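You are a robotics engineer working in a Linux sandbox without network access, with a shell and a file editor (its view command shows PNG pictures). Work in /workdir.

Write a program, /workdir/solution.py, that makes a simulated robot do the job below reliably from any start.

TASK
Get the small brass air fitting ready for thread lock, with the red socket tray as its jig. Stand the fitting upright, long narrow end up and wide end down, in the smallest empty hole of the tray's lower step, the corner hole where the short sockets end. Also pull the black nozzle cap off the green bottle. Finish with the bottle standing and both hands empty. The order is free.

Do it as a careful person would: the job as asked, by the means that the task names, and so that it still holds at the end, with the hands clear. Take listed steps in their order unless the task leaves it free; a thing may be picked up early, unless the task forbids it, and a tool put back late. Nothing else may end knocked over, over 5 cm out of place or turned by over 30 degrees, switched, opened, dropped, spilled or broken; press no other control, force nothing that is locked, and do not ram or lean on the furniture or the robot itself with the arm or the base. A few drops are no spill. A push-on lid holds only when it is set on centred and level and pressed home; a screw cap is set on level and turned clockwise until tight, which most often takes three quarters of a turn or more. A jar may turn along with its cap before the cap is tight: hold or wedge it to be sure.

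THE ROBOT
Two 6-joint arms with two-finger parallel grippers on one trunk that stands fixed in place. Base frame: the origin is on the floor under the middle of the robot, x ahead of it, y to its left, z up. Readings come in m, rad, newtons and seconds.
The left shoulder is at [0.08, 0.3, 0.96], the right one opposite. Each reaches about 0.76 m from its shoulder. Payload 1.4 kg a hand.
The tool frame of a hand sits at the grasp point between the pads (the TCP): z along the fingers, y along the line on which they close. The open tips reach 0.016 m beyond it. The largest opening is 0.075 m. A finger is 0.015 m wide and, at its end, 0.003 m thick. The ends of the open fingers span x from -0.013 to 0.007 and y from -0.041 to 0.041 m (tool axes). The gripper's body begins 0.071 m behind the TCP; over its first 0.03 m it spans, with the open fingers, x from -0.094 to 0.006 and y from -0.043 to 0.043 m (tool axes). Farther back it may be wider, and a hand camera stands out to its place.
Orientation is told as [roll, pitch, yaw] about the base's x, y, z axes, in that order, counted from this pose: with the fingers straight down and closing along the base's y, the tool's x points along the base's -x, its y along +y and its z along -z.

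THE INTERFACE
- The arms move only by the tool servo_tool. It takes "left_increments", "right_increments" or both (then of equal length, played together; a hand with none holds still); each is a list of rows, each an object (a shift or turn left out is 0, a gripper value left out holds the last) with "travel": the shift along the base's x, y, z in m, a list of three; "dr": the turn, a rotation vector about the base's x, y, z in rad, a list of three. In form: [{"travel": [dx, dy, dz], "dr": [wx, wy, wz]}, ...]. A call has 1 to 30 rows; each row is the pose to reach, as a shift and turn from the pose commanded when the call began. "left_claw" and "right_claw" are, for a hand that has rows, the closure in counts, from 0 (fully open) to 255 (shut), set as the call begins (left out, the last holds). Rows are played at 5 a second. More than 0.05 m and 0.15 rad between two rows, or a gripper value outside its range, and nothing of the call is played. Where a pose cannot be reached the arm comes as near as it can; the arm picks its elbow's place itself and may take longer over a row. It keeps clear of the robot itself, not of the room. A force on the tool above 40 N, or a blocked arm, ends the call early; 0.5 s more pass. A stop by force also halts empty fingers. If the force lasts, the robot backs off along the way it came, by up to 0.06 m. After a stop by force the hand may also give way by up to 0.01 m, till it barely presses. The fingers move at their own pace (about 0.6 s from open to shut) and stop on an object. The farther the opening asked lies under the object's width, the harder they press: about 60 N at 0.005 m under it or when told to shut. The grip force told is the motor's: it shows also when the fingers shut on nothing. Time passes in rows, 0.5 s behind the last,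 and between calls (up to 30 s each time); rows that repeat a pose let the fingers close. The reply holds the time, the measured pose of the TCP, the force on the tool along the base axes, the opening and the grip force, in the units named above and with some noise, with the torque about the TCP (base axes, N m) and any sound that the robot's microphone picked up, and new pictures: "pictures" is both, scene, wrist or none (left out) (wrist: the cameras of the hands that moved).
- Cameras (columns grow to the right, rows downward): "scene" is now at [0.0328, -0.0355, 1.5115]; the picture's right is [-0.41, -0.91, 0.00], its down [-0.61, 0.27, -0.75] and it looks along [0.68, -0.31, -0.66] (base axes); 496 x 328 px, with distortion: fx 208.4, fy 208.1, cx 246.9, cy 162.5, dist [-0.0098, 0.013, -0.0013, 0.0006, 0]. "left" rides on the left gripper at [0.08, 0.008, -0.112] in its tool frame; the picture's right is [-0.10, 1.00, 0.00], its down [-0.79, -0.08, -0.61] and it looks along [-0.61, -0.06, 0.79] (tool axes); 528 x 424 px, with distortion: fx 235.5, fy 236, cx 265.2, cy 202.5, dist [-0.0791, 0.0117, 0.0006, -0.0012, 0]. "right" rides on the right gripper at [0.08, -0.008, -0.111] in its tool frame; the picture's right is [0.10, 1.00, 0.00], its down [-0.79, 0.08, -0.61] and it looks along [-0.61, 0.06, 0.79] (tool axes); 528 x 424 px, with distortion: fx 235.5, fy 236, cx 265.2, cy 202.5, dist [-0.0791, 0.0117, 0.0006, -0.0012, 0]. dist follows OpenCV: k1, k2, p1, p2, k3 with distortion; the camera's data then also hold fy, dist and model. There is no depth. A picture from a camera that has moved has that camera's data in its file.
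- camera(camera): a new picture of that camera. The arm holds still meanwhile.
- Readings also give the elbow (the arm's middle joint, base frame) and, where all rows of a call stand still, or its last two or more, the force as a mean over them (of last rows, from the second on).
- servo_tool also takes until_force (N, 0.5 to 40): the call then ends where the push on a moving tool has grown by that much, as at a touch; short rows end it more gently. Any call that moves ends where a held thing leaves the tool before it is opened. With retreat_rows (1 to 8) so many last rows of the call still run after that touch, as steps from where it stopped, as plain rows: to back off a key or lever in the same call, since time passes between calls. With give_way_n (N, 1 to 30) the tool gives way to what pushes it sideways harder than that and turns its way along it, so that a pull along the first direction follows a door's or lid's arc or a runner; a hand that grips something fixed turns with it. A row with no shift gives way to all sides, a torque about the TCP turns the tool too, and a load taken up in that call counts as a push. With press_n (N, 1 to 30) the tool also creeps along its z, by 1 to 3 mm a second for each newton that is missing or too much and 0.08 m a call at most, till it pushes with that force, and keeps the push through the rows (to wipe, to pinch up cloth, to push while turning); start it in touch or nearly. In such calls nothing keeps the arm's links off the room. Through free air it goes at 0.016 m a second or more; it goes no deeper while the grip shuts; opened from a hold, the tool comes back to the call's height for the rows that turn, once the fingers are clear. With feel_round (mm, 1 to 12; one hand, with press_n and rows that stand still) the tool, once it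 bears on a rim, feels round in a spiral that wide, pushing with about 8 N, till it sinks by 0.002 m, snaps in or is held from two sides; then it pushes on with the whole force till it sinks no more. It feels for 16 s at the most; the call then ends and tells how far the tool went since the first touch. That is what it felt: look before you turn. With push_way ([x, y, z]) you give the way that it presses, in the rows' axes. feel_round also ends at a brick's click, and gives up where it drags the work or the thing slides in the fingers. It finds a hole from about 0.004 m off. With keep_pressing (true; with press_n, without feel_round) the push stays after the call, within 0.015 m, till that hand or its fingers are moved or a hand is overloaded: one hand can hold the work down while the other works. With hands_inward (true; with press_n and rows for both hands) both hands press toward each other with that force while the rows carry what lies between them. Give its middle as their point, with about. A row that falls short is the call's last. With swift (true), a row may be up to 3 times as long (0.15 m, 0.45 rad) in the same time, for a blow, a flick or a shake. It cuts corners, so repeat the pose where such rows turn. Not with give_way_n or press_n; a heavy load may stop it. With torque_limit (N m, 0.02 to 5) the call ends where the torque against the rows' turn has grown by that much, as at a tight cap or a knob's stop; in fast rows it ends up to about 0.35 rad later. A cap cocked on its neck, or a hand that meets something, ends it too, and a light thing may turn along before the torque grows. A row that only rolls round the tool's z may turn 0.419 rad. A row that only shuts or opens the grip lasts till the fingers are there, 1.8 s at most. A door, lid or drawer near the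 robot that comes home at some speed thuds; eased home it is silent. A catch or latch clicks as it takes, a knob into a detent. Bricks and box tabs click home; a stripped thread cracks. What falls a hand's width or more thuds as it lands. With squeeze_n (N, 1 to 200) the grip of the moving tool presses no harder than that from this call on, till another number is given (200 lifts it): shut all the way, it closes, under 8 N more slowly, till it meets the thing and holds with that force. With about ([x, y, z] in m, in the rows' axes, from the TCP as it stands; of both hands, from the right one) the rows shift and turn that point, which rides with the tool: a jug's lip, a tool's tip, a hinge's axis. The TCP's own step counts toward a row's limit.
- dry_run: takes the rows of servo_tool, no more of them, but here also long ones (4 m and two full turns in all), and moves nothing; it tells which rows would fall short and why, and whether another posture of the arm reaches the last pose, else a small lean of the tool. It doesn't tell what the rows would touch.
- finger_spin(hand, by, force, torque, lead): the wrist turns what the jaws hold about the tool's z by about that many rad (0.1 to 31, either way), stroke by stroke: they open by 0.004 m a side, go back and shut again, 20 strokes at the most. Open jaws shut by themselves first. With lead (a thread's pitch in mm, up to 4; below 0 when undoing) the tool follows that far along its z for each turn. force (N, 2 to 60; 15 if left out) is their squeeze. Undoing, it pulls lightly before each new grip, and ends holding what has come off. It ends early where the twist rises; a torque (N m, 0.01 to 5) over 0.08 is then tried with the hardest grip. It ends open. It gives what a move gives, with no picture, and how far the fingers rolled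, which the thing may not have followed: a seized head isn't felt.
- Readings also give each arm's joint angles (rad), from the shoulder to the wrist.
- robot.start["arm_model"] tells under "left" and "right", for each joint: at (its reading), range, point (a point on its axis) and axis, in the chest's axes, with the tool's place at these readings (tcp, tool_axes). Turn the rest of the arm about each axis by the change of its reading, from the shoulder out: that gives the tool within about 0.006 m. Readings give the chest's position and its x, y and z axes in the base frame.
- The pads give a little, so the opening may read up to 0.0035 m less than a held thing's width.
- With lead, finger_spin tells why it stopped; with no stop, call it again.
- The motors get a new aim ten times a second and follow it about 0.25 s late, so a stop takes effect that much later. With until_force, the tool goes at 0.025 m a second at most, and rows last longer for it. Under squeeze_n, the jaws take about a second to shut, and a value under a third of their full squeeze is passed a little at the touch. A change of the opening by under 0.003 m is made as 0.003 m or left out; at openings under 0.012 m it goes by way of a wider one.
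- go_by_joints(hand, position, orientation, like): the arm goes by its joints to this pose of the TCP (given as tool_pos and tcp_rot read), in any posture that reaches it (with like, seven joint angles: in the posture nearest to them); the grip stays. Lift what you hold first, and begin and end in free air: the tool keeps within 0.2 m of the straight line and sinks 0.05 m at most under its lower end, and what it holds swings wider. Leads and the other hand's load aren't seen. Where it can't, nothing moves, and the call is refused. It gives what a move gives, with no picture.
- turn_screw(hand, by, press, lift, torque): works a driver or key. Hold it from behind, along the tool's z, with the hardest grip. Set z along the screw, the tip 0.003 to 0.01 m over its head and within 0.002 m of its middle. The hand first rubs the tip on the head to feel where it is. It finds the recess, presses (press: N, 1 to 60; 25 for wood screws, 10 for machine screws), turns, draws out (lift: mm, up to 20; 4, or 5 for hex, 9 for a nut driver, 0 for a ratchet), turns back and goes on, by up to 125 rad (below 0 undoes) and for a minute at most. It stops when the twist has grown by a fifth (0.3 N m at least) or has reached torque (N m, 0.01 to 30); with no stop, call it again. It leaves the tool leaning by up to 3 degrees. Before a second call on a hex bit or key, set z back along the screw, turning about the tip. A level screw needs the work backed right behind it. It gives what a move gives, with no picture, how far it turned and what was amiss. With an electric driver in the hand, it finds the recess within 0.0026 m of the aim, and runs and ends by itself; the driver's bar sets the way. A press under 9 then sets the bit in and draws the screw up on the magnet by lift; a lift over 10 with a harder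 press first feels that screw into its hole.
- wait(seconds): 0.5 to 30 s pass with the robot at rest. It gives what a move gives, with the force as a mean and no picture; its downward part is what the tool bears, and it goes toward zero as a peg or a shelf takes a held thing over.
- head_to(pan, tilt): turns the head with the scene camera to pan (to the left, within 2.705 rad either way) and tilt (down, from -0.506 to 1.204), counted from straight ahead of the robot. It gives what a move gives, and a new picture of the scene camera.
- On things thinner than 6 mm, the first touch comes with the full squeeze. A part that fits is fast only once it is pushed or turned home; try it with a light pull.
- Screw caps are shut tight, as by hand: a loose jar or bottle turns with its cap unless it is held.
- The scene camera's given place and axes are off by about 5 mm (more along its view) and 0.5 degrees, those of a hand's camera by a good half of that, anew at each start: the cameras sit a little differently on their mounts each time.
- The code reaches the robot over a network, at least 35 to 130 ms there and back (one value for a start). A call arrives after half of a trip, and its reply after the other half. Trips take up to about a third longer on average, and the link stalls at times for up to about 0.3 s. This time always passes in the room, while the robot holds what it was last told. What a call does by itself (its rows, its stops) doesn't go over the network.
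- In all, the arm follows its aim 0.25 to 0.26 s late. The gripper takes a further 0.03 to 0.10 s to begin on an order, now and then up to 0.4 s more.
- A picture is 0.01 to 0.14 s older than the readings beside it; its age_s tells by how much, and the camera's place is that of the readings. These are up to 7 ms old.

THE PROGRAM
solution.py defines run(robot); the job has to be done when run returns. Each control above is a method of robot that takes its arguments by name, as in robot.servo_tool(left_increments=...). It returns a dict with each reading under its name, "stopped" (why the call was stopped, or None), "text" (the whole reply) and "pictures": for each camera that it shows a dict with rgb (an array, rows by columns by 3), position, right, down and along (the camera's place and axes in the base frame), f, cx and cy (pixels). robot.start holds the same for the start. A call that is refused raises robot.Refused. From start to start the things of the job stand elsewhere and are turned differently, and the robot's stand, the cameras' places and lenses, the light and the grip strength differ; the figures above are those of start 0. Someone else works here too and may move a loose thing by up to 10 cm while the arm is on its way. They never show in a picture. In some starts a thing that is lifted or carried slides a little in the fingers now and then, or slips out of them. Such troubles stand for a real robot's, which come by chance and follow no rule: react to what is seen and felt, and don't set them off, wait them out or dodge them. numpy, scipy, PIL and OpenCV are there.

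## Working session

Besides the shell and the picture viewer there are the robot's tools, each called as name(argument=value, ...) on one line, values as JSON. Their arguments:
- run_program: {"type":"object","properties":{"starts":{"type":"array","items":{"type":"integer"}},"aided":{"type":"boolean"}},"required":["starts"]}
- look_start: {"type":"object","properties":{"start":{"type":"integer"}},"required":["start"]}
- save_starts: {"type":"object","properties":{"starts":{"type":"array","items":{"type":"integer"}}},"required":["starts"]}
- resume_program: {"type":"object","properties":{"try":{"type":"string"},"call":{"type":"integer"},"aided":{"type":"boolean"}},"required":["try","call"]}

Start 0 reads:
t: 0.0
left_tool_pos: [0.3072, 0.2995, 0.8858]
left_tcp_rot: [0.005, -0.007, -0.011]
left_wrist_force: [0.1, 0.4, 0.2]
left_torque: [0.01, 0.0, -0.05]
left_opening: 0.0749
left_gripper_force: 0.1
left_joint angles: [0.005, 0.136, 0.0, 2.061, 0.935, 1.576, -0.003]
left_elbow: [0.116, 0.3, 1.2222]
right_tool_pos: [0.3073, -0.3025, 0.8847]
right_tcp_rot: [-0.005, -0.007, 0.0]
right_wrist_force: [-0.1, -0.4, 0.2]
right_torque: [0.0, 0.0, -0.03]
right_opening: 0.0749
right_gripper_force: 0.1
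right_joint angles: [-0.005, 0.138, 0.0, 2.065, 0.932, 1.576, -0.005]
right_elbow: [0.1161, -0.3, 1.2208]
chest position: [-0.0, -0.0, 0.9599]
chest axes: [[1.0, 0.0, 0.0], [0.0, 1.0, 0.0], [0.0, 0.0, 1.0]]
head pan, tilt: [-0.424, 0.728]
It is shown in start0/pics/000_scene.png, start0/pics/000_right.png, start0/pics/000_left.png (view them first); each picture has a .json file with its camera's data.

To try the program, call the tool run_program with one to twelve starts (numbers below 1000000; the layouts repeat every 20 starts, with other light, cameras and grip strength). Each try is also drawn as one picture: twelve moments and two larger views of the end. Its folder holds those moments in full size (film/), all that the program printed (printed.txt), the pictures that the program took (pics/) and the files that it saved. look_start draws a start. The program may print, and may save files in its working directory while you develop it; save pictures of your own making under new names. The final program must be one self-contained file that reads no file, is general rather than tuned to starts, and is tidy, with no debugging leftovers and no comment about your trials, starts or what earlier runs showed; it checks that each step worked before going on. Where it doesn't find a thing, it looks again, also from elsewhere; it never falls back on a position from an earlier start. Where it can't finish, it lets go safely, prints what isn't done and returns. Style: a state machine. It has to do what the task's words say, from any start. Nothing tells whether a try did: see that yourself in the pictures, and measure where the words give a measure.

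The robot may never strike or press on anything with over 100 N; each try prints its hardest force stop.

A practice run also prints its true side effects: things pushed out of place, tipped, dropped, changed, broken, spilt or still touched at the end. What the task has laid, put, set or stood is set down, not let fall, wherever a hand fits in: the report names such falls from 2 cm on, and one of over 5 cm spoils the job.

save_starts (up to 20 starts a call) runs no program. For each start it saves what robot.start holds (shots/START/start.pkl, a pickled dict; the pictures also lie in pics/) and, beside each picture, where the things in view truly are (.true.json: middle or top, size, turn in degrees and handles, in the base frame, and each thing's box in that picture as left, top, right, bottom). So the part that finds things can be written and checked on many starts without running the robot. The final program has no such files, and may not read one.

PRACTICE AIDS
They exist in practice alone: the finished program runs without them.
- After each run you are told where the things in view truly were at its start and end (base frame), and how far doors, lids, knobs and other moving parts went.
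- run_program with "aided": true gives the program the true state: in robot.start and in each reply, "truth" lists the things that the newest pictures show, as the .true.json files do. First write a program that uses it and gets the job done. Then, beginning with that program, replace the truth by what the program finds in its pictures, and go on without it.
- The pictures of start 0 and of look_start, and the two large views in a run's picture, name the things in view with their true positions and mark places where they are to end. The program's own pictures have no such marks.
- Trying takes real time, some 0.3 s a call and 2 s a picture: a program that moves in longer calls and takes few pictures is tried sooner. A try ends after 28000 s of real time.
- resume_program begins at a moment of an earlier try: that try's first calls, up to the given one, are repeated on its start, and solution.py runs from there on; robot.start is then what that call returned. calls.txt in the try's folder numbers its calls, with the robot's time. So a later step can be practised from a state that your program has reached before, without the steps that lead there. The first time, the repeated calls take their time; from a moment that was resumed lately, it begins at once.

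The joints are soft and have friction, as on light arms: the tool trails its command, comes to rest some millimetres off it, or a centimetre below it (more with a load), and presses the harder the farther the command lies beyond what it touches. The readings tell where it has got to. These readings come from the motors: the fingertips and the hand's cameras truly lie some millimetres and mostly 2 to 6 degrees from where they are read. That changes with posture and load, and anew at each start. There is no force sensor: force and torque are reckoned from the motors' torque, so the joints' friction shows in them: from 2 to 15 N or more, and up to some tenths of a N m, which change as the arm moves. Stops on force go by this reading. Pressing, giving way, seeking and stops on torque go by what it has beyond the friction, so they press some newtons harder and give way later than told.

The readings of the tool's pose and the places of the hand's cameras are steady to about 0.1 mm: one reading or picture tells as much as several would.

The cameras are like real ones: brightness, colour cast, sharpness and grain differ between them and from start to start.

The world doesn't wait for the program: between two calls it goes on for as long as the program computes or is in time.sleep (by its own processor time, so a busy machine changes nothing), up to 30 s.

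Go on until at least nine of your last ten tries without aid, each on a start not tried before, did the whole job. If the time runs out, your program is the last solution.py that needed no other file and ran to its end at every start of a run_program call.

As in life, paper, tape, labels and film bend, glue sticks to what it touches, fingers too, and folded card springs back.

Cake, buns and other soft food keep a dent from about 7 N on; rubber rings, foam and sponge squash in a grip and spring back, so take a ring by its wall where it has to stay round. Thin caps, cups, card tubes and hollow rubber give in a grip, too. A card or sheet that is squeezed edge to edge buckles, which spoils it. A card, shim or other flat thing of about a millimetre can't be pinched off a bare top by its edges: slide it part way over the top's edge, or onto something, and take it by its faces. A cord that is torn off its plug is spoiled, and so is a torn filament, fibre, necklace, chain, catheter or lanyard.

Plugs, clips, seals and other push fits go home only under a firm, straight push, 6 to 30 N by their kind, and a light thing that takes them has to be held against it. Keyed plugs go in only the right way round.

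```bash
cd /workdir; ls -laR . | head -50; cat start0/pics/*.json; nproc; python3 -V
```

```text
.:
total 16
drwxr-xr-x  4 agent agent 4096 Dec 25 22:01 .
drwxr-xr-x 22 root  root  4096 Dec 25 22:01 ..
drwxr-xr-x  2 agent agent 4096 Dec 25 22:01 pics
drwxr-xr-x  3 agent agent 4096 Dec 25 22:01 start0

./pics:
total 8
drwxr-xr-x 2 agent agent 4096 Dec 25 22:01 .
drwxr-xr-x 4 agent agent 4096 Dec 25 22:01 ..

./start0:
total 12
drwxr-xr-x 3 agent agent 4096 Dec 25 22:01 .
drwxr-xr-x 4 agent agent 4096 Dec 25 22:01 ..
drwxr-xr-x 2 agent agent 4096 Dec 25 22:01 pics

./start0/pics:
total 836
drwxr-xr-x 2 agent agent   4096 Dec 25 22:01 .
drwxr-xr-x 3 agent agent   4096 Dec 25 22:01 ..
-rw-r--r-- 1 agent agent    277 Jan  1  1970 000_left.json
-rw-r--r-- 1 agent agent 269555 Jan  1  1970 000_left.png
-rw-r--r-- 1 agent agent    279 Jan  1  1970 000_right.json
-rw-r--r-- 1 agent agent 291603 Jan  1  1970 000_right.png
-rw-r--r-- 1 agent agent    277 Jan  1  1970 000_scene.json
-rw-r--r-- 1 agent agent 268787 Jan  1  1970 000_scene.png
{"position": [0.2276, 0.3066, 0.9965], "right": [0.107, 0.9942, 0.0067], "down": [0.7818, -0.0883, 0.6173], "along": [0.6144, -0.0609, -0.7867], "f": 235.5, "cx": 265.2, "cy": 202.5, "fy": 236.0, "dist": [-0.0791, 0.0117, 0.0006, -0.0012, 0], "model": "radial", "age_s": 0.123}{"position": [0.2267, -0.3105, 0.9958], "right": [-0.0974, 0.9952, -0.0058], "down": [0.7827, 0.0802, 0.6172], "along": [0.6148, 0.0555, -0.7867], "f": 235.5, "cx": 265.2, "cy": 202.5, "fy": 236.0, "dist": [-0.0791, 0.0117, 0.0006, -0.0012, 0], "model": "radial", "age_s": 0.106}{"position": [0.0328, -0.0355, 1.5115], "right": [-0.4108, -0.9117, 0.0], "down": [-0.6061, 0.2731, -0.747], "along": [0.6811, -0.3069, -0.6648], "f": 208.4, "cx": 246.9, "cy": 162.5, "fy": 208.1, "dist":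 [-0.0098, 0.013, -0.0013, 0.0006, 0], "model": "radial", "age_s": 0.099}2
Python 3.13.15
```

View /workdir/start0/pics/000_scene.png

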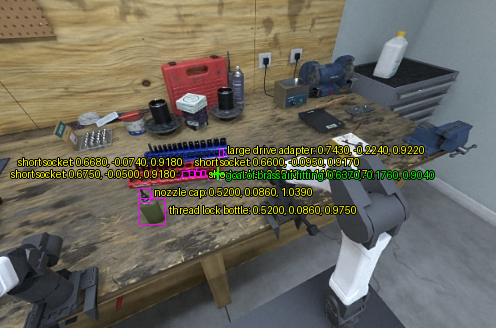

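View /workdir/start0/pics/000_right.png

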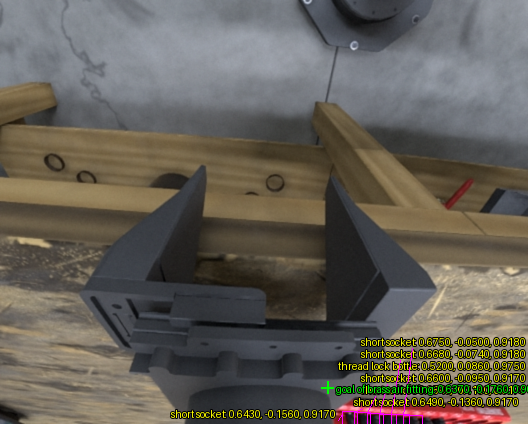

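View /workdir/start0/pics/000_left.png

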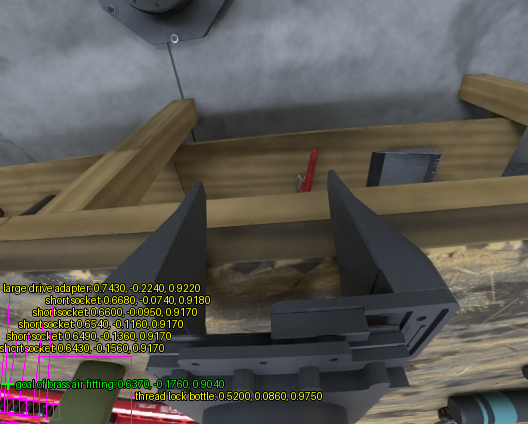

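save_starts(starts=[0,1,2,3,4,5,6,7,8,9,10,11,12,13,14,15,16,17,18,19])

```text
shots/0: start.pkl, pics/000_scene.true.json, pics/000_right.true.json, pics/000_left.true.json
shots/1: start.pkl, pics/000_scene.true.json, pics/000_right.true.json, pics/000_left.true.json
shots/2: start.pkl, pics/000_scene.true.json, pics/000_right.true.json, pics/000_left.true.json
shots/3: start.pkl, pics/000_scene.true.json, pics/000_right.true.json, pics/000_left.true.json
shots/4: start.pkl, pics/000_scene.true.json, pics/000_right.true.json, pics/000_left.true.json
shots/5: start.pkl, pics/000_scene.true.json, pics/000_right.true.json, pics/000_left.true.json
shots/6: start.pkl, pics/000_scene.true.json, pics/000_right.true.json, pics/000_left.true.json
shots/7: start.pkl, pics/000_scene.true.json, pics/000_right.true.json, pics/000_left.true.json
shots/8: start.pkl, pics/000_scene.true.json, pics/000_right.true.json, pics/000_left.true.json
shots/9: start.pkl, pics/000_scene.true.json, pics/000_right.true.json, pics/000_left.true.json
shots/10: start.pkl, pics/000_scene.true.json, pics/000_right.true.json, pics/000_left.true.json
shots/11: start.pkl, pics/000_scene.true.json, pics/000_right.true.json, pics/000_left.true.json
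shots/12: start.pkl, pics/000_scene.true.json, pics/000_right.true.json, pics/000_left.true.json
shots/13: start.pkl, pics/000_scene.true.json, pics/000_right.true.json, pics/000_left.true.json
shots/14: start.pkl, pics/000_scene.true.json, pics/000_right.true.json, pics/000_left.true.json
shots/15: start.pkl, pics/000_scene.true.json, pics/000_right.true.json, pics/000_left.true.json
shots/16: start.pkl, pics/000_scene.true.json, pics/000_right.true.json, pics/000_left.true.json
shots/17: start.pkl, pics/000_scene.true.json, pics/000_right.true.json, pics/000_left.true.json
shots/18: start.pkl, pics/000_scene.true.json, pics/000_right.true.json, pics/000_left.true.json
shots/19: start.pkl, pics/000_scene.true.json, pics/000_right.true.json, pics/000_left.true.json
```

```bash
cd /workdir; ls -R shots/0; cat shots/0/pics/000_scene.true.json; echo; python3 -c "
import pickle
d=pickle.load(open('shots/0/start.pkl','rb'))
for k,v in d.items():
    if k=='pictures':
        for c,p in v.items(): print(c,{a:(b if a!='rgb' else b.shape) for a,b in p.items()})
    else: print(k,':',v)
"; pip list 2>/dev/null
```

```text
shots/0:
pics
start.pkl

shots/0/pics:
000_left.json
000_left.png
000_left.true.json
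000_right.json
000_right.png
000_right.true.json
000_scene.json
000_scene.png
000_scene.true.json
{"time_s": 0.0, "things": [{"name": "red tray front row 1/4 hole", "top": [0.637, -0.176, 0.904], "size": [0.018, 0.018], "yaw": -105.0}, {"name": "thread lock bottle", "centre": [0.52, 0.086, 0.975], "size": [0.055, 0.029, 0.15], "yaw": 80.0, "tilt": 0, "foot_top_z": [0.9, 1.05], "box": [139, 198, 165, 224]}, {"name": "nozzle cap", "centre": [0.52, 0.086, 1.039], "size": [0.023, 0.02, 0.05], "yaw": 80.0, "tilt": 0, "foot_top_z": [1.014, 1.064], "box": [139, 188, 150, 202]}, {"name": "short socket", "centre": [0.643, -0.156, 0.917], "size": [0.017, 0.017, 0.027], "yaw": -111.0, "tilt": 0, "foot_top_z": [0.904, 0.931]}, {"name": "short socket", "centre": [0.649, -0.136, 0.917], "size": [0.017, 0.017, 0.027], "yaw": -131.0, "tilt": 0, "foot_top_z": [0.904, 0.931]}, {"name": "short socket", "centre": [0.654, -0.116, 0.917], "size": [0.017, 0.017, 0.027], "yaw": -107.0, "tilt": 0, "foot_top_z": [0.904, 0.931], "box": [201, 170, 205, 176]}, {"name": "short socket", "centre": [0.66, -0.095, 0.917], "size": [0.019, 0.019, 0.027], "yaw": -139.0, "tilt": 0, "foot_top_z": [0.904, 0.931], "box": [195, 171, 200, 176]}, {"name": "short socket", "centre": [0.668, -0.074, 0.918], "size": [0.021, 0.021, 0.029], "yaw": -35.0, "tilt": 0, "foot_top_z": [0.904, 0.933], "box": [189, 170, 194, 176]}, {"name": "large drive adapter", "centre": [0.743, -0.224, 0.922], "size": [0.019, 0.019, 0.036], "yaw": -62.0, "tilt": 0, "foot_top_z": [0.904, 0.94], "box": [219, 149, 223, 156]}, {"name": "short socket", "centre": [0.675, -0.05, 0.918], "size": [0.023, 0.023, 0.029], "yaw": -109.0, "tilt": 0, "foot_top_z": [0.904, 0.933], "box": [182, 171, 189, 177]}]}
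stopped : None
text : t: 0.0
left_tool_pos: [0.3072, 0.2995, 0.8858]
left_tcp_rot: [0.005, -0.007, -0.011]
left_wrist_force: [0.1, 0.4, 0.2]
left_torque: [0.01, 0.0, -0.05]
left_opening: 0.0749
left_gripper_force: 0.1
left_joint angles: [0.005, 0.136, 0.0, 2.061, 0.935, 1.576, -0.003]
left_elbow: [0.116, 0.3, 1.2222]
right_tool_pos: [0.3073, -0.3025, 0.8847]
right_tcp_rot: [-0.005, -0.007, 0.0]
right_wrist_force: [-0.1, -0.4, 0.2]
right_torque: [0.0, 0.0, -0.03]
right_opening: 0.0749
right_gripper_force: 0.1
right_joint angles: [-0.005, 0.138, 0.0, 2.065, 0.932, 1.576, -0.005]
right_elbow: [0.1161, -0.3, 1.2208]
chest position: [-0.0, -0.0, 0.9599]
chest axes: [[1.0, 0.0, 0.0], [0.0, 1.0, 0.0], [0.0, 0.0, 1.0]]
head pan, tilt: [-0.424, 0.728]
t : 0.0
left_tool_pos : [0.3072, 0.2995, 0.8858]
left_tcp_rot : [0.005, -0.007, -0.011]
left_wrist_force : [0.1, 0.4, 0.2]
left_torque : [0.01, 0.0, -0.05]
left_opening : 0.0749
left_gripper_force : 0.1
left_joint angles : [0.005, 0.136, 0.0, 2.061, 0.935, 1.576, -0.003]
left_elbow : [0.116, 0.3, 1.2222]
right_tool_pos : [0.3073, -0.3025, 0.8847]
right_tcp_rot : [-0.005, -0.007, 0.0]
right_wrist_force : [-0.1, -0.4, 0.2]
right_torque : [0.0, 0.0, -0.03]
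right_opening : 0.0749
right_gripper_force : 0.1
right_joint angles : [-0.005, 0.138, 0.0, 2.065, 0.932, 1.576, -0.005]
right_elbow : [0.1161, -0.3, 1.2208]
chest position : [-0.0, -0.0, 0.9599]
chest axes : [[1.0, 0.0, 0.0], [0.0, 1.0, 0.0], [0.0, 0.0, 1.0]]
head pan, tilt : [-0.424, 0.728]
scene {'position': array([ 0.0328, -0.0355,  1.5115]), 'right': array([-0.4108, -0.9117,  0.    ]), 'down': array([-0.6061,  0.2731, -0.747 ]), 'along': array([ 0.6811, -0.3069, -0.6648]), 'f': 208.4, 'cx': 246.9, 'cy': 162.5, 'fy': 208.1, 'dist': array([-0.0098,  0.013 , -0.0013,  0.0006,  0.    ]), 'model': 'radial', 'age_s': 0.099, 'rgb': (328, 496, 3)}
right {'position': array([ 0.2267, -0.3105,  0.9958]), 'right': array([-0.0974,  0.9952, -0.0058]), 'down': array([0.7827, 0.0802, 0.6172]), 'along': array([ 0.6148,  0.0555, -0.7867]), 'f': 235.5, 'cx': 265.2, 'cy': 202.5, 'fy': 236.0, 'dist': array([-0.0791,  0.0117,  0.0006, -0.0012,  0.    ]), 'model': 'radial', 'age_s': 0.106, 'rgb': (424, 528, 3)}
left {'position': array([0.2276, 0.3066, 0.9965]), 'right': array([0.107 , 0.9942, 0.0067]), 'down': array([ 0.7818, -0.0883,  0.6173]), 'along': array([ 0.6144, -0.0609, -0.7867]), 'f': 235.5, 'cx': 265.2, 'cy': 202.5, 'fy': 236.0, 'dist': array([-0.0791,  0.0117,  0.0006, -0.0012,  0.    ]), 'model': 'radial', 'age_s': 0.123, 'rgb': (424, 528, 3)}
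arm_model : {'left': {'at': [0.00576, 0.13648, 0.0, 2.06211, 0.9355, 1.57603, -0.00384], 'range': [[-2.58309, 3.01942], [-1.53589, 2.05949], [0.0, 0.0], [0.03491, 3.05433], [-1.53589, 1.53589], [0.03491, 3.10669], [-2.05949, 2.05949]], 'point': [[0.06, 0.3, -0.0409], [0.08, 0.2999, 0.0], [0.08, 0.2999, 0.0], [0.1159, 0.2996, 0.2615], [0.3494, 0.2983, 0.1662], [0.3895, 0.2981, 0.0925], [0.3503, 0.2985, 0.0569]], 'axis': [[0.0, 0.0, -1.0], [0.0058, 1.0, 0.0], [0.0, 0.0, 0.0], [0.0058, 1.0, 0.0], [0.0058, 1.0, 0.0], [1.0, -0.0058, 0.0076], [-0.0076, -0.0052, 1.0]], 'slides': [False, False, False, False, False, False, False], 'tcp': [0.3073, 0.2996, -0.0744], 'tool_axes': [[-0.9999, 0.0097, -0.0075], [0.0097, 0.9999, 0.0053], [0.0076, 0.0052, -1.0]]}, 'right': {'at': [-0.00524, 0.13788, 0.0, 2.06438, 0.93183, 1.57638, -0.00541], 'range': [[-2.58309, 3.01942], [-1.53589, 2.05949], [0.0, 0.0], [0.03491, 3.05433], [-1.53589, 1.53589], [0.03491, 3.10669], [-2.05949, 2.05949]], 'point': [[0.06, -0.3, -0.0409], [0.08, -0.3001, 0.0], [0.08, -0.3001, 0.0], [0.1163, -0.3003, 0.2615], [0.3495, -0.3015, 0.1653], [0.3895, -0.3017, 0.0916], [0.3503, -0.3017, 0.056]], 'axis': [[0.0, 0.0, 1.0], [0.0052, 1.0, 0.0], [0.0, 0.0, 0.0], [0.0052, 1.0, 0.0], [0.0052, 1.0, 0.0], [-1.0, 0.0052, -0.0075], [0.0075, -0.0056, -1.0]], 'slides': [False, False, False, False, False, False, False], 'tcp': [0.3073, -0.3025, -0.0753], 'tool_axes': [[-1.0, -0.0001, -0.0075], [-0.0001, 1.0, -0.0056], [0.0075, -0.0056, -1.0]]}}
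```

```bash
cd /workdir; python3 -c "
import json,pickle
for s in range(20):
    d=pickle.load(open(f'shots/{s}/start.pkl','rb'))
    print('---',s,d['head pan, tilt'],d['left_tool_pos'],d['right_tool_pos'],d['chest position'], d['pictures']['scene']['rgb'].shape,d['pictures']['scene']['f'],d['pictures']['left']['rgb'].shape,d['pictures']['left']['f'])
    seen=set()
    for c in ['scene','left','right']:
      for t in json.load(open(f'shots/{s}/pics/000_{c}.true.json'))['things']:
        if t['name']=='short socket' or t['name'] in seen: continue
        seen.add(t['name'])
        print('  ',c,t)
"; python3 -c "
import cv2,scipy,numpy,PIL;print(cv2.__version__,scipy.__version__,numpy.__version__)
import importlib
for m in ['torch','sklearn','skimage','matplotlib','mujoco','numba']:
    try: importlib.import_module(m);print(m,'yes')
    except Exception as e: print(m,'no')
"; which gcc g++ cc; free -g
```

```text
--- 0 [-0.424, 0.728] [0.3072, 0.2995, 0.8858] [0.3073, -0.3025, 0.8847] [-0.0, -0.0, 0.9599] (328, 496, 3) 208.4 (424, 528, 3) 235.5
   scene {'name': 'red tray front row 1/4 hole', 'top': [0.637, -0.176, 0.904], 'size': [0.018, 0.018], 'yaw': -105.0}
   scene {'name': 'thread lock bottle', 'centre': [0.52, 0.086, 0.975], 'size': [0.055, 0.029, 0.15], 'yaw': 80.0, 'tilt': 0, 'foot_top_z': [0.9, 1.05], 'box': [139, 198, 165, 224]}
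   scene {'name': 'nozzle cap', 'centre': [0.52, 0.086, 1.039], 'size': [0.023, 0.02, 0.05], 'yaw': 80.0, 'tilt': 0, 'foot_top_z': [1.014, 1.064], 'box': [139, 188, 150, 202]}
   scene {'name': 'large drive adapter', 'centre': [0.743, -0.224, 0.922], 'size': [0.019, 0.019, 0.036], 'yaw': -62.0, 'tilt': 0, 'foot_top_z': [0.904, 0.94], 'box': [219, 149, 223, 156]}
--- 1 [-0.066, 0.935] [0.3053, 0.3014, 0.8845] [0.3058, -0.2982, 0.8843] [-0.0001, 0.0001, 0.96] (328, 496, 3) 221.0 (424, 528, 3) 235.5
   scene {'name': 'brass air fitting', 'centre': [0.503, -0.213, 0.913], 'size': [0.015, 0.013, 0.027], 'yaw': 67.0, 'tilt': 0, 'foot_top_z': [0.9, 0.927], 'box': [295, 147, 300, 154]}
   scene {'name': 'red tray front row 1/4 hole', 'top': [0.637, -0.076, 0.904], 'size': [0.018, 0.018], 'yaw': -105.0}
   scene {'name': 'thread lock bottle', 'centre': [0.446, 0.231, 0.975], 'size': [0.055, 0.029, 0.15], 'yaw': 88.0, 'tilt': 0, 'foot_top_z': [0.9, 1.05], 'box': [147, 149, 174, 176]}
   scene {'name': 'nozzle cap', 'centre': [0.446, 0.231, 1.039], 'size': [0.023, 0.02, 0.05], 'yaw': 88.0, 'tilt': 0, 'foot_top_z': [1.014, 1.064], 'box': [147, 138, 159, 153]}
   scene {'name': 'tester hex', 'centre': [0.503, -0.688, 0.95], 'moves': 'turns', 'axis': [0.0, 0.0, -1.0], 'pivot': [0.5, -0.69, 0.9], 'now': 0.0, 'shut_open': [0.0, 60.0], 'box': [418, 124, 446, 142]}
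   scene {'name': 'red peak pointer', 'centre': [0.548, -0.667, 0.946], 'handles': [[0.552, -0.665, 0.952]], 'moves': 'turns', 'axis': [0.0, 0.0, -1.0], 'pivot': [0.5, -0.69, 0.9], 'now': 0.0, 'shut_open': [0.0, 62.0], 'box': [417, 125, 444, 143]}
--- 2 [-0.236, 0.799] [0.3046, 0.3003, 0.8841] [0.2701, -0.5837, 0.8857] [0.0001, -0.0, 0.9601] (328, 496, 3) 204.0 (424, 528, 3) 235.5
   scene {'name': 'brass air fitting', 'centre': [0.506, -0.372, 0.913], 'size': [0.015, 0.013, 0.027], 'yaw': 156.0, 'tilt': 0, 'foot_top_z': [0.9, 0.927], 'box': [305, 164, 309, 171]}
   scene {'name': 'red tray front row 1/4 hole', 'top': [0.637, -0.176, 0.904], 'size': [0.018, 0.018], 'yaw': -105.0}
   scene {'name': 'thread lock bottle', 'centre': [0.516, 0.02, 0.975], 'size': [0.055, 0.029, 0.15], 'yaw': 1.0, 'tilt': 0, 'foot_top_z': [0.9, 1.05], 'box': [199, 165, 212, 192]}
   scene {'name': 'tester hex', 'centre': [0.503, -0.788, 0.95], 'moves': 'turns', 'axis': [0.0, 0.0, -1.0], 'pivot': [0.5, -0.79, 0.9], 'now': 0.0, 'shut_open': [0.0, 60.0], 'box': [385, 137, 409, 148]}
   scene {'name': 'red peak pointer', 'centre': [0.548, -0.767, 0.946], 'handles': [[0.552, -0.765, 0.952]], 'moves': 'turns', 'axis': [0.0, 0.0, -1.0], 'pivot': [0.5, -0.79, 0.9], 'now': 0.0, 'shut_open': [0.0, 62.0], 'box': [384, 136, 408, 149]}
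   scene {'name': 'nozzle cap', 'centre': [0.516, 0.02, 1.039], 'size': [0.023, 0.02, 0.05], 'yaw': 1.0, 'tilt': 0, 'foot_top_z': [1.014, 1.064], 'box': [199, 154, 206, 168]}
--- 3 [-0.37, 0.806] [0.3053, 0.3019, 1.0329] [0.2367, -0.4623, 1.0342] [-0.0, 0.0001, 0.9599] (328, 496, 3) 232.4 (424, 528, 3) 235.5
   scene {'name': 'brass air fitting', 'centre': [0.531, -0.161, 0.913], 'size': [0.015, 0.013, 0.027], 'yaw': 10.0, 'tilt': 0, 'foot_top_z': [0.9, 0.927], 'box': [230, 170, 235, 178]}
   scene {'name': 'red tray front row 1/4 hole', 'top': [0.587, -0.126, 0.904], 'size': [0.018, 0.018], 'yaw': -105.0}
   scene {'name': 'thread lock bottle', 'centre': [0.452, 0.001, 0.975], 'size': [0.055, 0.029, 0.15], 'yaw': -93.0, 'tilt': 0, 'foot_top_z': [0.9, 1.05], 'box': [172, 184, 198, 214]}
   scene {'name': 'nozzle cap', 'centre': [0.452, 0.001, 1.039], 'size': [0.023, 0.02, 0.05], 'yaw': -93.0, 'tilt': 0, 'foot_top_z': [1.014, 1.064], 'box': [176, 173, 185, 189]}
   scene {'name': 'tester hex', 'centre': [0.453, -0.738, 0.95], 'moves': 'turns', 'axis': [0.0, 0.0, -1.0], 'pivot': [0.45, -0.74, 0.9], 'now': 0.0, 'shut_open': [0.0, 60.0]}
   scene {'name': 'red peak pointer', 'centre': [0.498, -0.717, 0.946], 'handles': [[0.502, -0.715, 0.952]], 'moves': 'turns', 'axis': [0.0, 0.0, -1.0], 'pivot': [0.45, -0.74, 0.9], 'now': 0.0, 'shut_open': [0.0, 62.0]}
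   scene {'name': 'deep socket', 'centre': [0.719, 0.17, 0.935], 'size': [0.017, 0.017, 0.062], 'yaw': 45.0, 'tilt': 0, 'foot_top_z': [0.904, 0.966], 'box': [118, 149, 127, 159]}
--- 4 [0.501, 0.764] [0.3037, 0.3001, 1.033] [0.2367, -0.464, 1.0344] [-0.0001, 0.0001, 0.9602] (328, 496, 3) 216.5 (424, 528, 3) 235.5
   scene {'name': 'brass air fitting', 'centre': [0.531, -0.05, 0.913], 'size': [0.015, 0.013, 0.027], 'yaw': -43.0, 'tilt': 0, 'foot_top_z': [0.9, 0.927], 'box': [343, 207, 349, 216]}
   scene {'name': 'red tray front row 1/4 hole', 'top': [0.587, 0.024, 0.904], 'size': [0.018, 0.018], 'yaw': -105.0}
   scene {'name': 'thread lock bottle', 'centre': [0.37, 0.197, 0.975], 'size': [0.055, 0.029, 0.15], 'yaw': 8.0, 'tilt': 0, 'foot_top_z': [0.9, 1.05], 'box': [248, 195, 261, 227]}
   scene {'name': 'nozzle cap', 'centre': [0.37, 0.197, 1.039], 'size': [0.023, 0.02, 0.05], 'yaw': 8.0, 'tilt': 0, 'foot_top_z': [1.014, 1.064], 'box': [250, 185, 259, 201]}
   scene {'name': 'socket tray', 'centre': [0.654, 0.182, 0.919], 'size': [0.363, 0.082, 0.038], 'yaw': -105.0, 'tilt': 0, 'foot_top_z': [0.9, 0.938], 'box': [249, 135, 340, 197]}
   scene {'name': 'deep socket', 'centre': [0.678, 0.185, 0.935], 'size': [0.025, 0.025, 0.062], 'yaw': -113.0, 'tilt': 0, 'foot_top_z': [0.904, 0.966], 'box': [290, 147, 297, 158]}
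--- 5 [0.031, 0.724] [0.3103, 0.3, 0.8874] [0.2855, -0.573, 0.8863] [-0.0, 0.0, 0.96] (328, 496, 3) 244.7 (424, 528, 3) 235.5
   scene {'name': 'brass air fitting', 'centre': [0.548, -0.369, 0.913], 'size': [0.015, 0.013, 0.027], 'yaw': 136.0, 'tilt': 0, 'foot_top_z': [0.9, 0.927], 'box': [367, 199, 373, 207]}
   scene {'name': 'red tray front row 1/4 hole', 'top': [0.637, -0.176, 0.904], 'size': [0.018, 0.018], 'yaw': -105.0}
   scene {'name': 'thread lock bottle', 'centre': [0.46, 0.087, 0.975], 'size': [0.055, 0.029, 0.15], 'yaw': 161.0, 'tilt': 0, 'foot_top_z': [0.9, 1.05], 'box': [215, 197, 231, 231]}
   scene {'name': 'nozzle cap', 'centre': [0.46, 0.087, 1.039], 'size': [0.023, 0.02, 0.05], 'yaw': 161.0, 'tilt': 0, 'foot_top_z': [1.014, 1.064], 'box': [217, 186, 226, 203]}
   scene {'name': 'tester hex', 'centre': [0.503, -0.788, 0.95], 'moves': 'turns', 'axis': [0.0, 0.0, -1.0], 'pivot': [0.5, -0.79, 0.9], 'now': 0.0, 'shut_open': [0.0, 60.0]}
   scene {'name': 'red peak pointer', 'centre': [0.548, -0.767, 0.946], 'handles': [[0.552, -0.765, 0.952]], 'moves': 'turns', 'axis': [0.0, 0.0, -1.0], 'pivot': [0.5, -0.79, 0.9], 'now': 0.0, 'shut_open': [0.0, 62.0]}
   scene {'name': 'grease brush', 'centre': [0.491, 0.672, 0.903], 'size': [0.174, 0.019, 0.007], 'yaw': -82.0, 'tilt': 0, 'foot_top_z': [0.9, 0.907], 'box': [8, 207, 31, 212]}
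--- 6 [-0.286, 0.738] [0.3061, 0.3014, 0.8846] [0.2529, -0.5928, 0.8861] [-0.0, 0.0001, 0.9599] (328, 496, 3) 209.2 (424, 528, 3) 235.5
   scene {'name': 'brass air fitting', 'centre': [0.429, -0.33, 0.913], 'size': [0.015, 0.013, 0.027], 'yaw': 138.0, 'tilt': 0, 'foot_top_z': [0.9, 0.927], 'box': [295, 194, 299, 201]}
   scene {'name': 'red tray front row 1/4 hole', 'top': [0.637, -0.176, 0.904], 'size': [0.018, 0.018], 'yaw': -105.0}
   scene {'name': 'thread lock bottle', 'centre': [0.569, -0.071, 0.975], 'size': [0.055, 0.029, 0.15], 'yaw': 103.0, 'tilt': 0, 'foot_top_z': [0.9, 1.05], 'box': [208, 165, 226, 190]}
   scene {'name': 'tester hex', 'centre': [0.503, -0.788, 0.95], 'moves': 'turns', 'axis': [0.0, 0.0, -1.0], 'pivot': [0.5, -0.79, 0.9], 'now': 0.0, 'shut_open': [0.0, 60.0], 'box': [373, 146, 396, 157]}
   scene {'name': 'red peak pointer', 'centre': [0.548, -0.767, 0.946], 'handles': [[0.552, -0.765, 0.952]], 'moves': 'turns', 'axis': [0.0, 0.0, -1.0], 'pivot': [0.5, -0.79, 0.9], 'now': 0.0, 'shut_open': [0.0, 62.0], 'box': [371, 145, 395, 158]}
   scene {'name': 'grease brush', 'centre': [0.491, 0.672, 0.903], 'size': [0.174, 0.019, 0.007], 'yaw': -82.0, 'tilt': 0, 'foot_top_z': [0.9, 0.907]}
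--- 7 [0.426, 0.782] [0.3061, 0.3035, 1.0336] [0.2369, -0.4626, 1.0344] [-0.0002, 0.0001, 0.96] (328, 496, 3) 249.2 (424, 528, 3) 235.5
   scene {'name': 'brass air fitting', 'centre': [0.537, -0.047, 0.913], 'size': [0.015, 0.013, 0.027], 'yaw': -104.0, 'tilt': 0, 'foot_top_z': [0.9, 0.927], 'box': [341, 199, 348, 208]}
   scene {'name': 'red tray front row 1/4 hole', 'top': [0.587, 0.024, 0.904], 'size': [0.018, 0.018], 'yaw': -105.0}
   scene {'name': 'thread lock bottle', 'centre': [0.524, 0.161, 0.975], 'size': [0.055, 0.029, 0.15], 'yaw': -89.0, 'tilt': 0, 'foot_top_z': [0.9, 1.05], 'box': [267, 159, 287, 190]}
   scene {'name': 'nozzle cap', 'centre': [0.524, 0.161, 1.039], 'size': [0.023, 0.02, 0.05], 'yaw': -89.0, 'tilt': 0, 'foot_top_z': [1.014, 1.064], 'box': [274, 145, 283, 162]}
   scene {'name': 'socket tray', 'centre': [0.654, 0.182, 0.919], 'size': [0.363, 0.082, 0.038], 'yaw': -105.0, 'tilt': 0, 'foot_top_z': [0.9, 0.938], 'box': [236, 125, 338, 190]}
   scene {'name': 'deep socket', 'centre': [0.678, 0.185, 0.935], 'size': [0.025, 0.025, 0.062], 'yaw': -113.0, 'tilt': 0, 'foot_top_z': [0.904, 0.966], 'box': [281, 136, 290, 148]}
--- 8 [0.18, 0.712] [0.3016, 0.302, 0.8884] [0.3065, -0.3001, 0.8846] [0.0, -0.0001, 0.9598] (328, 496, 3) 224.7 (424, 528, 3) 235.5
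   scene {'name': 'brass air fitting', 'centre': [0.579, -0.141, 0.913], 'size': [0.015, 0.013, 0.027], 'yaw': 63.0, 'tilt': 0, 'foot_top_z': [0.9, 0.927], 'box': [317, 195, 322, 203]}
   scene {'name': 'red tray front row 1/4 hole', 'top': [0.637, -0.126, 0.904], 'size': [0.018, 0.018], 'yaw': -105.0}
   scene {'name': 'thread lock bottle', 'centre': [0.498, 0.179, 0.975], 'size': [0.055, 0.029, 0.15], 'yaw': 89.0, 'tilt': 0, 'foot_top_z': [0.9, 1.05], 'box': [213, 182, 232, 210]}
   scene {'name': 'nozzle cap', 'centre': [0.498, 0.179, 1.039], 'size': [0.023, 0.02, 0.05], 'yaw': 89.0, 'tilt': 0, 'foot_top_z': [1.014, 1.064], 'box': [217, 171, 225, 186]}
--- 9 [-0.276, 0.738] [0.3025, 0.3023, 1.0332] [0.2368, -0.4624, 1.0337] [0.0, -0.0003, 0.9599] (328, 496, 3) 195.7 (424, 528, 3) 235.5
   scene {'name': 'brass air fitting', 'centre': [0.531, -0.257, 0.913], 'size': [0.015, 0.013, 0.027], 'yaw': 174.0, 'tilt': 0, 'foot_top_z': [0.9, 0.927]}
   scene {'name': 'red tray front row 1/4 hole', 'top': [0.587, -0.176, 0.904], 'size': [0.018, 0.018], 'yaw': -105.0}
   scene {'name': 'thread lock bottle', 'centre': [0.491, 0.02, 0.975], 'size': [0.055, 0.029, 0.15], 'yaw': 10.0, 'tilt': 0, 'foot_top_z': [0.9, 1.05], 'box': [194, 184, 208, 211]}
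   scene {'name': 'nozzle cap', 'centre': [0.491, 0.02, 1.039], 'size': [0.023, 0.02, 0.05], 'yaw': 10.0, 'tilt': 0, 'foot_top_z': [1.014, 1.064], 'box': [194, 174, 201, 187]}
   scene {'name': 'tester hex', 'centre': [0.453, -0.788, 0.95], 'moves': 'turns', 'axis': [0.0, 0.0, -1.0], 'pivot': [0.45, -0.79, 0.9], 'now': 0.0, 'shut_open': [0.0, 60.0]}
   scene {'name': 'red peak pointer', 'centre': [0.498, -0.767, 0.946], 'handles': [[0.502, -0.765, 0.952]], 'moves': 'turns', 'axis': [0.0, 0.0, -1.0], 'pivot': [0.45, -0.79, 0.9], 'now': 0.0, 'shut_open': [0.0, 62.0]}
   scene {'name': 'grease brush', 'centre': [0.441, 0.672, 0.903], 'size': [0.174, 0.019, 0.007], 'yaw': -82.0, 'tilt': 0, 'foot_top_z': [0.9, 0.907], 'box': [-16, 254, 10, 269]}
--- 10 [-0.176, 0.712] [0.3059, 0.3009, 1.0327] [0.2427, -0.4675, 1.0346] [0.0, -0.0001, 0.9601] (328, 496, 3) 208.3 (424, 528, 3) 235.5
   scene {'name': 'brass air fitting', 'centre': [0.509, -0.212, 0.913], 'size': [0.015, 0.013, 0.027], 'yaw': 173.0, 'tilt': 0, 'foot_top_z': [0.9, 0.927], 'box': [276, 194, 281, 202]}
   scene {'name': 'red tray front row 1/4 hole', 'top': [0.587, -0.176, 0.904], 'size': [0.018, 0.018], 'yaw': -105.0}
   scene {'name': 'thread lock bottle', 'centre': [0.519, 0.108, 0.975], 'size': [0.055, 0.029, 0.15], 'yaw': -169.0, 'tilt': 0, 'foot_top_z': [0.9, 1.05], 'box': [181, 187, 195, 216]}
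   scene {'name': 'nozzle cap', 'centre': [0.519, 0.108, 1.039], 'size': [0.023, 0.02, 0.05], 'yaw': -169.0, 'tilt': 0, 'foot_top_z': [1.014, 1.064], 'box': [181, 176, 188, 190]}
   scene {'name': 'tester hex', 'centre': [0.453, -0.788, 0.95], 'moves': 'turns', 'axis': [0.0, 0.0, -1.0], 'pivot': [0.45, -0.79, 0.9], 'now': 0.0, 'shut_open': [0.0, 60.0]}
   scene {'name': 'red peak pointer', 'centre': [0.498, -0.767, 0.946], 'handles': [[0.502, -0.765, 0.952]], 'moves': 'turns', 'axis': [0.0, 0.0, -1.0], 'pivot': [0.45, -0.79, 0.9], 'now': 0.0, 'shut_open': [0.0, 62.0]}
   scene {'name': 'grease brush', 'centre': [0.441, 0.672, 0.903], 'size': [0.174, 0.019, 0.007], 'yaw': -82.0, 'tilt': 0, 'foot_top_z': [0.9, 0.907], 'box': [-14, 246, 28, 261]}
--- 11 [0.056, 0.742] [0.3069, 0.2982, 0.885] [0.3069, -0.3003, 0.8844] [-0.0001, -0.0001, 0.96] (328, 496, 3) 240.2 (424, 528, 3) 235.5
   scene {'name': 'brass air fitting', 'centre': [0.536, -0.206, 0.913], 'size': [0.015, 0.013, 0.027], 'yaw': 138.0, 'tilt': 0, 'foot_top_z': [0.9, 0.927], 'box': [317, 197, 323, 205]}
   scene {'name': 'red tray front row 1/4 hole', 'top': [0.637, -0.076, 0.904], 'size': [0.018, 0.018], 'yaw': -105.0}
   scene {'name': 'thread lock bottle', 'centre': [0.497, 0.274, 0.975], 'size': [0.055, 0.029, 0.15], 'yaw': -2.0, 'tilt': 0, 'foot_top_z': [0.9, 1.05], 'box': [155, 179, 174, 212]}
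   scene {'name': 'nozzle cap', 'centre': [0.497, 0.274, 1.039], 'size': [0.023, 0.02, 0.05], 'yaw': -2.0, 'tilt': 0, 'foot_top_z': [1.014, 1.064], 'box': [155, 168, 164, 184]}
   scene {'name': 'tester hex', 'centre': [0.503, -0.688, 0.95], 'moves': 'turns', 'axis': [0.0, 0.0, -1.0], 'pivot': [0.5, -0.69, 0.9], 'now': 0.0, 'shut_open': [0.0, 60.0], 'box': [467, 193, 505, 217]}
   scene {'name': 'red peak pointer', 'centre': [0.548, -0.667, 0.946], 'handles': [[0.552, -0.665, 0.952]], 'moves': 'turns', 'axis': [0.0, 0.0, -1.0], 'pivot': [0.5, -0.69, 0.9], 'now': 0.0, 'shut_open': [0.0, 62.0], 'box': [466, 193, 503, 217]}
--- 12 [-0.129, 0.955] [0.3073, 0.3009, 0.885] [0.307, -0.3002, 0.8845] [0.0001, -0.0001, 0.96] (328, 496, 3) 227.2 (424, 528, 3) 235.5
   scene {'name': 'brass air fitting', 'centre': [0.586, -0.166, 0.913], 'size': [0.015, 0.013, 0.027], 'yaw': -64.0, 'tilt': 0, 'foot_top_z': [0.9, 0.927], 'box': [267, 121, 271, 129]}
   scene {'name': 'red tray front row 1/4 hole', 'top': [0.687, -0.126, 0.904], 'size': [0.018, 0.018], 'yaw': -105.0}
   scene {'name': 'thread lock bottle', 'centre': [0.514, 0.14, 0.975], 'size': [0.055, 0.029, 0.15], 'yaw': 99.0, 'tilt': 0, 'foot_top_z': [0.9, 1.05], 'box': [165, 125, 190, 155]}
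   scene {'name': 'nozzle cap', 'centre': [0.514, 0.14, 1.039], 'size': [0.023, 0.02, 0.05], 'yaw': 99.0, 'tilt': 0, 'foot_top_z': [1.014, 1.064], 'box': [167, 113, 176, 130]}
--- 13 [-0.065, 0.677] [0.3064, 0.298, 0.8851] [0.3068, -0.3, 0.8848] [-0.0, -0.0002, 0.9601] (328, 496, 3) 226.4 (424, 528, 3) 235.5
   scene {'name': 'brass air fitting', 'centre': [0.563, -0.274, 0.913], 'size': [0.015, 0.013, 0.027], 'yaw': -125.0, 'tilt': 0, 'foot_top_z': [0.9, 0.927], 'box': [315, 197, 320, 204]}
   scene {'name': 'red tray front row 1/4 hole', 'top': [0.687, -0.176, 0.904], 'size': [0.018, 0.018], 'yaw': -105.0}
   scene {'name': 'thread lock bottle', 'centre': [0.547, 0.112, 0.975], 'size': [0.055, 0.029, 0.15], 'yaw': -178.0, 'tilt': 0, 'foot_top_z': [0.9, 1.05], 'box': [198, 187, 210, 217]}
   scene {'name': 'nozzle cap', 'centre': [0.547, 0.112, 1.039], 'size': [0.023, 0.02, 0.05], 'yaw': -178.0, 'tilt': 0, 'foot_top_z': [1.014, 1.064], 'box': [198, 176, 205, 190]}
   scene {'name': 'grease brush', 'centre': [0.541, 0.672, 0.903], 'size': [0.174, 0.019, 0.007], 'yaw': -82.0, 'tilt': 0, 'foot_top_z': [0.9, 0.907], 'box': [0, 214, 63, 227]}
--- 14 [-0.22, 0.841] [0.3067, 0.2996, 0.8874] [0.3097, -0.2992, 0.8867] [-0.0002, -0.0, 0.9602] (328, 496, 3) 219.9 (424, 528, 3) 235.5
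   scene {'name': 'brass air fitting', 'centre': [0.49, -0.328, 0.913], 'size': [0.015, 0.013, 0.027], 'yaw': -85.0, 'tilt': 0, 'foot_top_z': [0.9, 0.927], 'box': [299, 161, 303, 167]}
   scene {'name': 'red tray front row 1/4 hole', 'top': [0.637, -0.176, 0.904], 'size': [0.018, 0.018], 'yaw': -105.0}
   scene {'name': 'thread lock bottle', 'centre': [0.539, 0.058, 0.975], 'size': [0.055, 0.029, 0.15], 'yaw': 2.0, 'tilt': 0, 'foot_top_z': [0.9, 1.05], 'box': [182, 150, 197, 180]}
   scene {'name': 'nozzle cap', 'centre': [0.539, 0.058, 1.039], 'size': [0.023, 0.02, 0.05], 'yaw': 2.0, 'tilt': 0, 'foot_top_z': [1.014, 1.064], 'box': [182, 140, 190, 154]}
   scene {'name': 'large drive adapter', 'centre': [0.743, -0.224, 0.922], 'size': [0.019, 0.019, 0.036], 'yaw': -62.0, 'tilt': 0, 'foot_top_z': [0.904, 0.94], 'box': [253, 118, 258, 126]}
--- 15 [-0.115, 0.852] [0.3058, 0.3015, 1.033] [0.2366, -0.4628, 1.0346] [-0.0001, 0.0001, 0.96] (328, 496, 3) 231.7 (424, 528, 3) 235.5
   scene {'name': 'brass air fitting', 'centre': [0.48, -0.322, 0.913], 'size': [0.015, 0.013, 0.027], 'yaw': 84.0, 'tilt': 0, 'foot_top_z': [0.9, 0.927], 'box': [322, 166, 327, 174]}
   scene {'name': 'red tray front row 1/4 hole', 'top': [0.587, -0.176, 0.904], 'size': [0.018, 0.018], 'yaw': -105.0}
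   scene {'name': 'thread lock bottle', 'centre': [0.43, -0.038, 0.975], 'size': [0.055, 0.029, 0.15], 'yaw': 14.0, 'tilt': 0, 'foot_top_z': [0.9, 1.05], 'box': [234, 167, 246, 198]}
   scene {'name': 'nozzle cap', 'centre': [0.43, -0.038, 1.039], 'size': [0.023, 0.02, 0.05], 'yaw': 14.0, 'tilt': 0, 'foot_top_z': [1.014, 1.064], 'box': [235, 156, 244, 172]}
   scene {'name': 'tester hex', 'centre': [0.453, -0.788, 0.95], 'moves': 'turns', 'axis': [0.0, 0.0, -1.0], 'pivot': [0.45, -0.79, 0.9], 'now': 0.0, 'shut_open': [0.0, 60.0]}
   scene {'name': 'red peak pointer', 'centre': [0.498, -0.767, 0.946], 'handles': [[0.502, -0.765, 0.952]], 'moves': 'turns', 'axis': [0.0, 0.0, -1.0], 'pivot': [0.45, -0.79, 0.9], 'now': 0.0, 'shut_open': [0.0, 62.0]}
   scene {'name': 'grease brush', 'centre': [0.441, 0.672, 0.903], 'size': [0.174, 0.019, 0.007], 'yaw': -82.0, 'tilt': 0, 'foot_top_z': [0.9, 0.907], 'box': [-10, 200, 30, 212]}
--- 16 [-0.29, 0.958] [0.3062, 0.2999, 0.8848] [0.3076, -0.3027, 0.8845] [0.0002, 0.0001, 0.9598] (328, 496, 3) 199.4 (424, 528, 3) 235.5
   scene {'name': 'red tray front row 1/4 hole', 'top': [0.637, -0.126, 0.904], 'size': [0.018, 0.018], 'yaw': -105.0}
   scene {'name': 'thread lock bottle', 'centre': [0.423, 0.143, 0.975], 'size': [0.055, 0.029, 0.15], 'yaw': -65.0, 'tilt': 0, 'foot_top_z': [0.9, 1.05], 'box': [144, 161, 172, 189]}
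   scene {'name': 'nozzle cap', 'centre': [0.423, 0.143, 1.039], 'size': [0.023, 0.02, 0.05], 'yaw': -65.0, 'tilt': 0, 'foot_top_z': [1.014, 1.064], 'box': [142, 152, 154, 167]}
--- 17 [-0.4, 0.754] [0.3071, 0.2988, 0.8848] [0.3066, -0.3004, 0.8842] [0.0001, 0.0, 0.9599] (328, 496, 3) 249.7 (424, 528, 3) 235.5
   scene {'name': 'brass air fitting', 'centre': [0.512, -0.294, 0.913], 'size': [0.015, 0.013, 0.027], 'yaw': 139.0, 'tilt': 0, 'foot_top_z': [0.9, 0.927], 'box': [260, 176, 265, 184]}
   scene {'name': 'red tray front row 1/4 hole', 'top': [0.637, -0.226, 0.904], 'size': [0.018, 0.018], 'yaw': -105.0}
   scene {'name': 'thread lock bottle', 'centre': [0.481, 0.048, 0.975], 'size': [0.055, 0.029, 0.15], 'yaw': 8.0, 'tilt': 0, 'foot_top_z': [0.9, 1.05], 'box': [139, 199, 162, 234]}
   scene {'name': 'nozzle cap', 'centre': [0.481, 0.048, 1.039], 'size': [0.023, 0.02, 0.05], 'yaw': 8.0, 'tilt': 0, 'foot_top_z': [1.014, 1.064], 'box': [137, 188, 149, 205]}
   scene {'name': 'grease brush', 'centre': [0.491, 0.622, 0.903], 'size': [0.174, 0.019, 0.007], 'yaw': -82.0, 'tilt': 0, 'foot_top_z': [0.9, 0.907]}
   scene {'name': 'large drive adapter', 'centre': [0.743, -0.274, 0.922], 'size': [0.019, 0.019, 0.036], 'yaw': -62.0, 'tilt': 0, 'foot_top_z': [0.904, 0.94], 'box': [228, 134, 233, 141]}
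--- 18 [-0.047, 0.778] [0.3056, 0.3007, 1.0334] [0.2377, -0.4608, 1.0337] [-0.0001, -0.0001, 0.96] (328, 496, 3) 255.5 (424, 528, 3) 235.5
   scene {'name': 'brass air fitting', 'centre': [0.477, -0.269, 0.913], 'size': [0.015, 0.013, 0.027], 'yaw': -41.0, 'tilt': 0, 'foot_top_z': [0.9, 0.927], 'box': [326, 196, 332, 205]}
   scene {'name': 'red tray front row 1/4 hole', 'top': [0.587, -0.076, 0.904], 'size': [0.018, 0.018], 'yaw': -105.0}
   scene {'name': 'thread lock bottle', 'centre': [0.51, 0.229, 0.975], 'size': [0.055, 0.029, 0.15], 'yaw': 86.0, 'tilt': 0, 'foot_top_z': [0.9, 1.05], 'box': [140, 171, 168, 204]}
   scene {'name': 'nozzle cap', 'centre': [0.51, 0.229, 1.039], 'size': [0.023, 0.02, 0.05], 'yaw': 86.0, 'tilt': 0, 'foot_top_z': [1.014, 1.064], 'box': [141, 160, 152, 177]}
   scene {'name': 'tester hex', 'centre': [0.453, -0.688, 0.95], 'moves': 'turns', 'axis': [0.0, 0.0, -1.0], 'pivot': [0.45, -0.69, 0.9], 'now': 0.0, 'shut_open': [0.0, 60.0], 'box': [457, 177, 475, 189]}
   scene {'name': 'red peak pointer', 'centre': [0.498, -0.667, 0.946], 'handles': [[0.502, -0.665, 0.952]], 'moves': 'turns', 'axis': [0.0, 0.0, -1.0], 'pivot': [0.45, -0.69, 0.9], 'now': 0.0, 'shut_open': [0.0, 62.0], 'box': [455, 178, 474, 189]}
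   scene {'name': 'deep socket', 'centre': [0.708, 0.179, 0.935], 'size': [0.017, 0.017, 0.062], 'yaw': 95.0, 'tilt': 0, 'foot_top_z': [0.904, 0.966], 'box': [178, 139, 185, 149]}
   scene {'name': 'socket tray', 'centre': [0.654, 0.082, 0.919], 'size': [0.363, 0.082, 0.038], 'yaw': -105.0, 'tilt': 0, 'foot_top_z': [0.9, 0.938], 'box': [154, 142, 267, 181]}
--- 19 [-0.052, 0.62] [0.3067, 0.3008, 0.8846] [0.3065, -0.2995, 0.8842] [-0.0001, 0.0001, 0.96] (328, 496, 3) 202.3 (424, 528, 3) 235.5
   scene {'name': 'brass air fitting', 'centre': [0.509, -0.253, 0.913], 'size': [0.015, 0.013, 0.027], 'yaw': -86.0, 'tilt': 0, 'foot_top_z': [0.9, 0.927], 'box': [305, 218, 310, 225]}
   scene {'name': 'red tray front row 1/4 hole', 'top': [0.637, -0.126, 0.904], 'size': [0.018, 0.018], 'yaw': -105.0}
   scene {'name': 'thread lock bottle', 'centre': [0.553, 0.221, 0.975], 'size': [0.055, 0.029, 0.15], 'yaw': 53.0, 'tilt': 0, 'foot_top_z': [0.9, 1.05], 'box': [168, 198, 186, 225]}
   scene {'name': 'nozzle cap', 'centre': [0.553, 0.221, 1.039], 'size': [0.023, 0.02, 0.05], 'yaw': 53.0, 'tilt': 0, 'foot_top_z': [1.014, 1.064], 'box': [168, 188, 176, 202]}
4.12.0 1.16.1 2.3.5
torch no
sklearn no
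skimage no
matplotlib no
mujoco yes
numba no
               total        used        free      shared  buff/cache   available
Mem:               3           0           3           0           0           3
Swap:              0           0           0which: no gcc in (/usr/local/sbin:/usr/local/bin:/usr/sbin:/usr/bin:/sbin:/bin)
which: no g++ in (/usr/local/sbin:/usr/local/bin:/usr/sbin:/usr/bin:/sbin:/bin)
which: no cc in (/usr/local/sbin:/usr/local/bin:/usr/sbin:/usr/bin:/sbin:/bin)
```

```bash
cd /workdir; python3 -c "
from PIL import Image
for k in range(0,20,4):
    im=Image.new('RGB',(992*2,656*2))
    for i in range(4):
        a=Image.open(f'shots/{k+i}/pics/000_scene.png').resize((992,656),Image.LANCZOS)
        im.paste(a,((i%2)*992,(i//2)*656))
    im.save(f'pics/m{k}.png')
"
```

```text
(no output)
```

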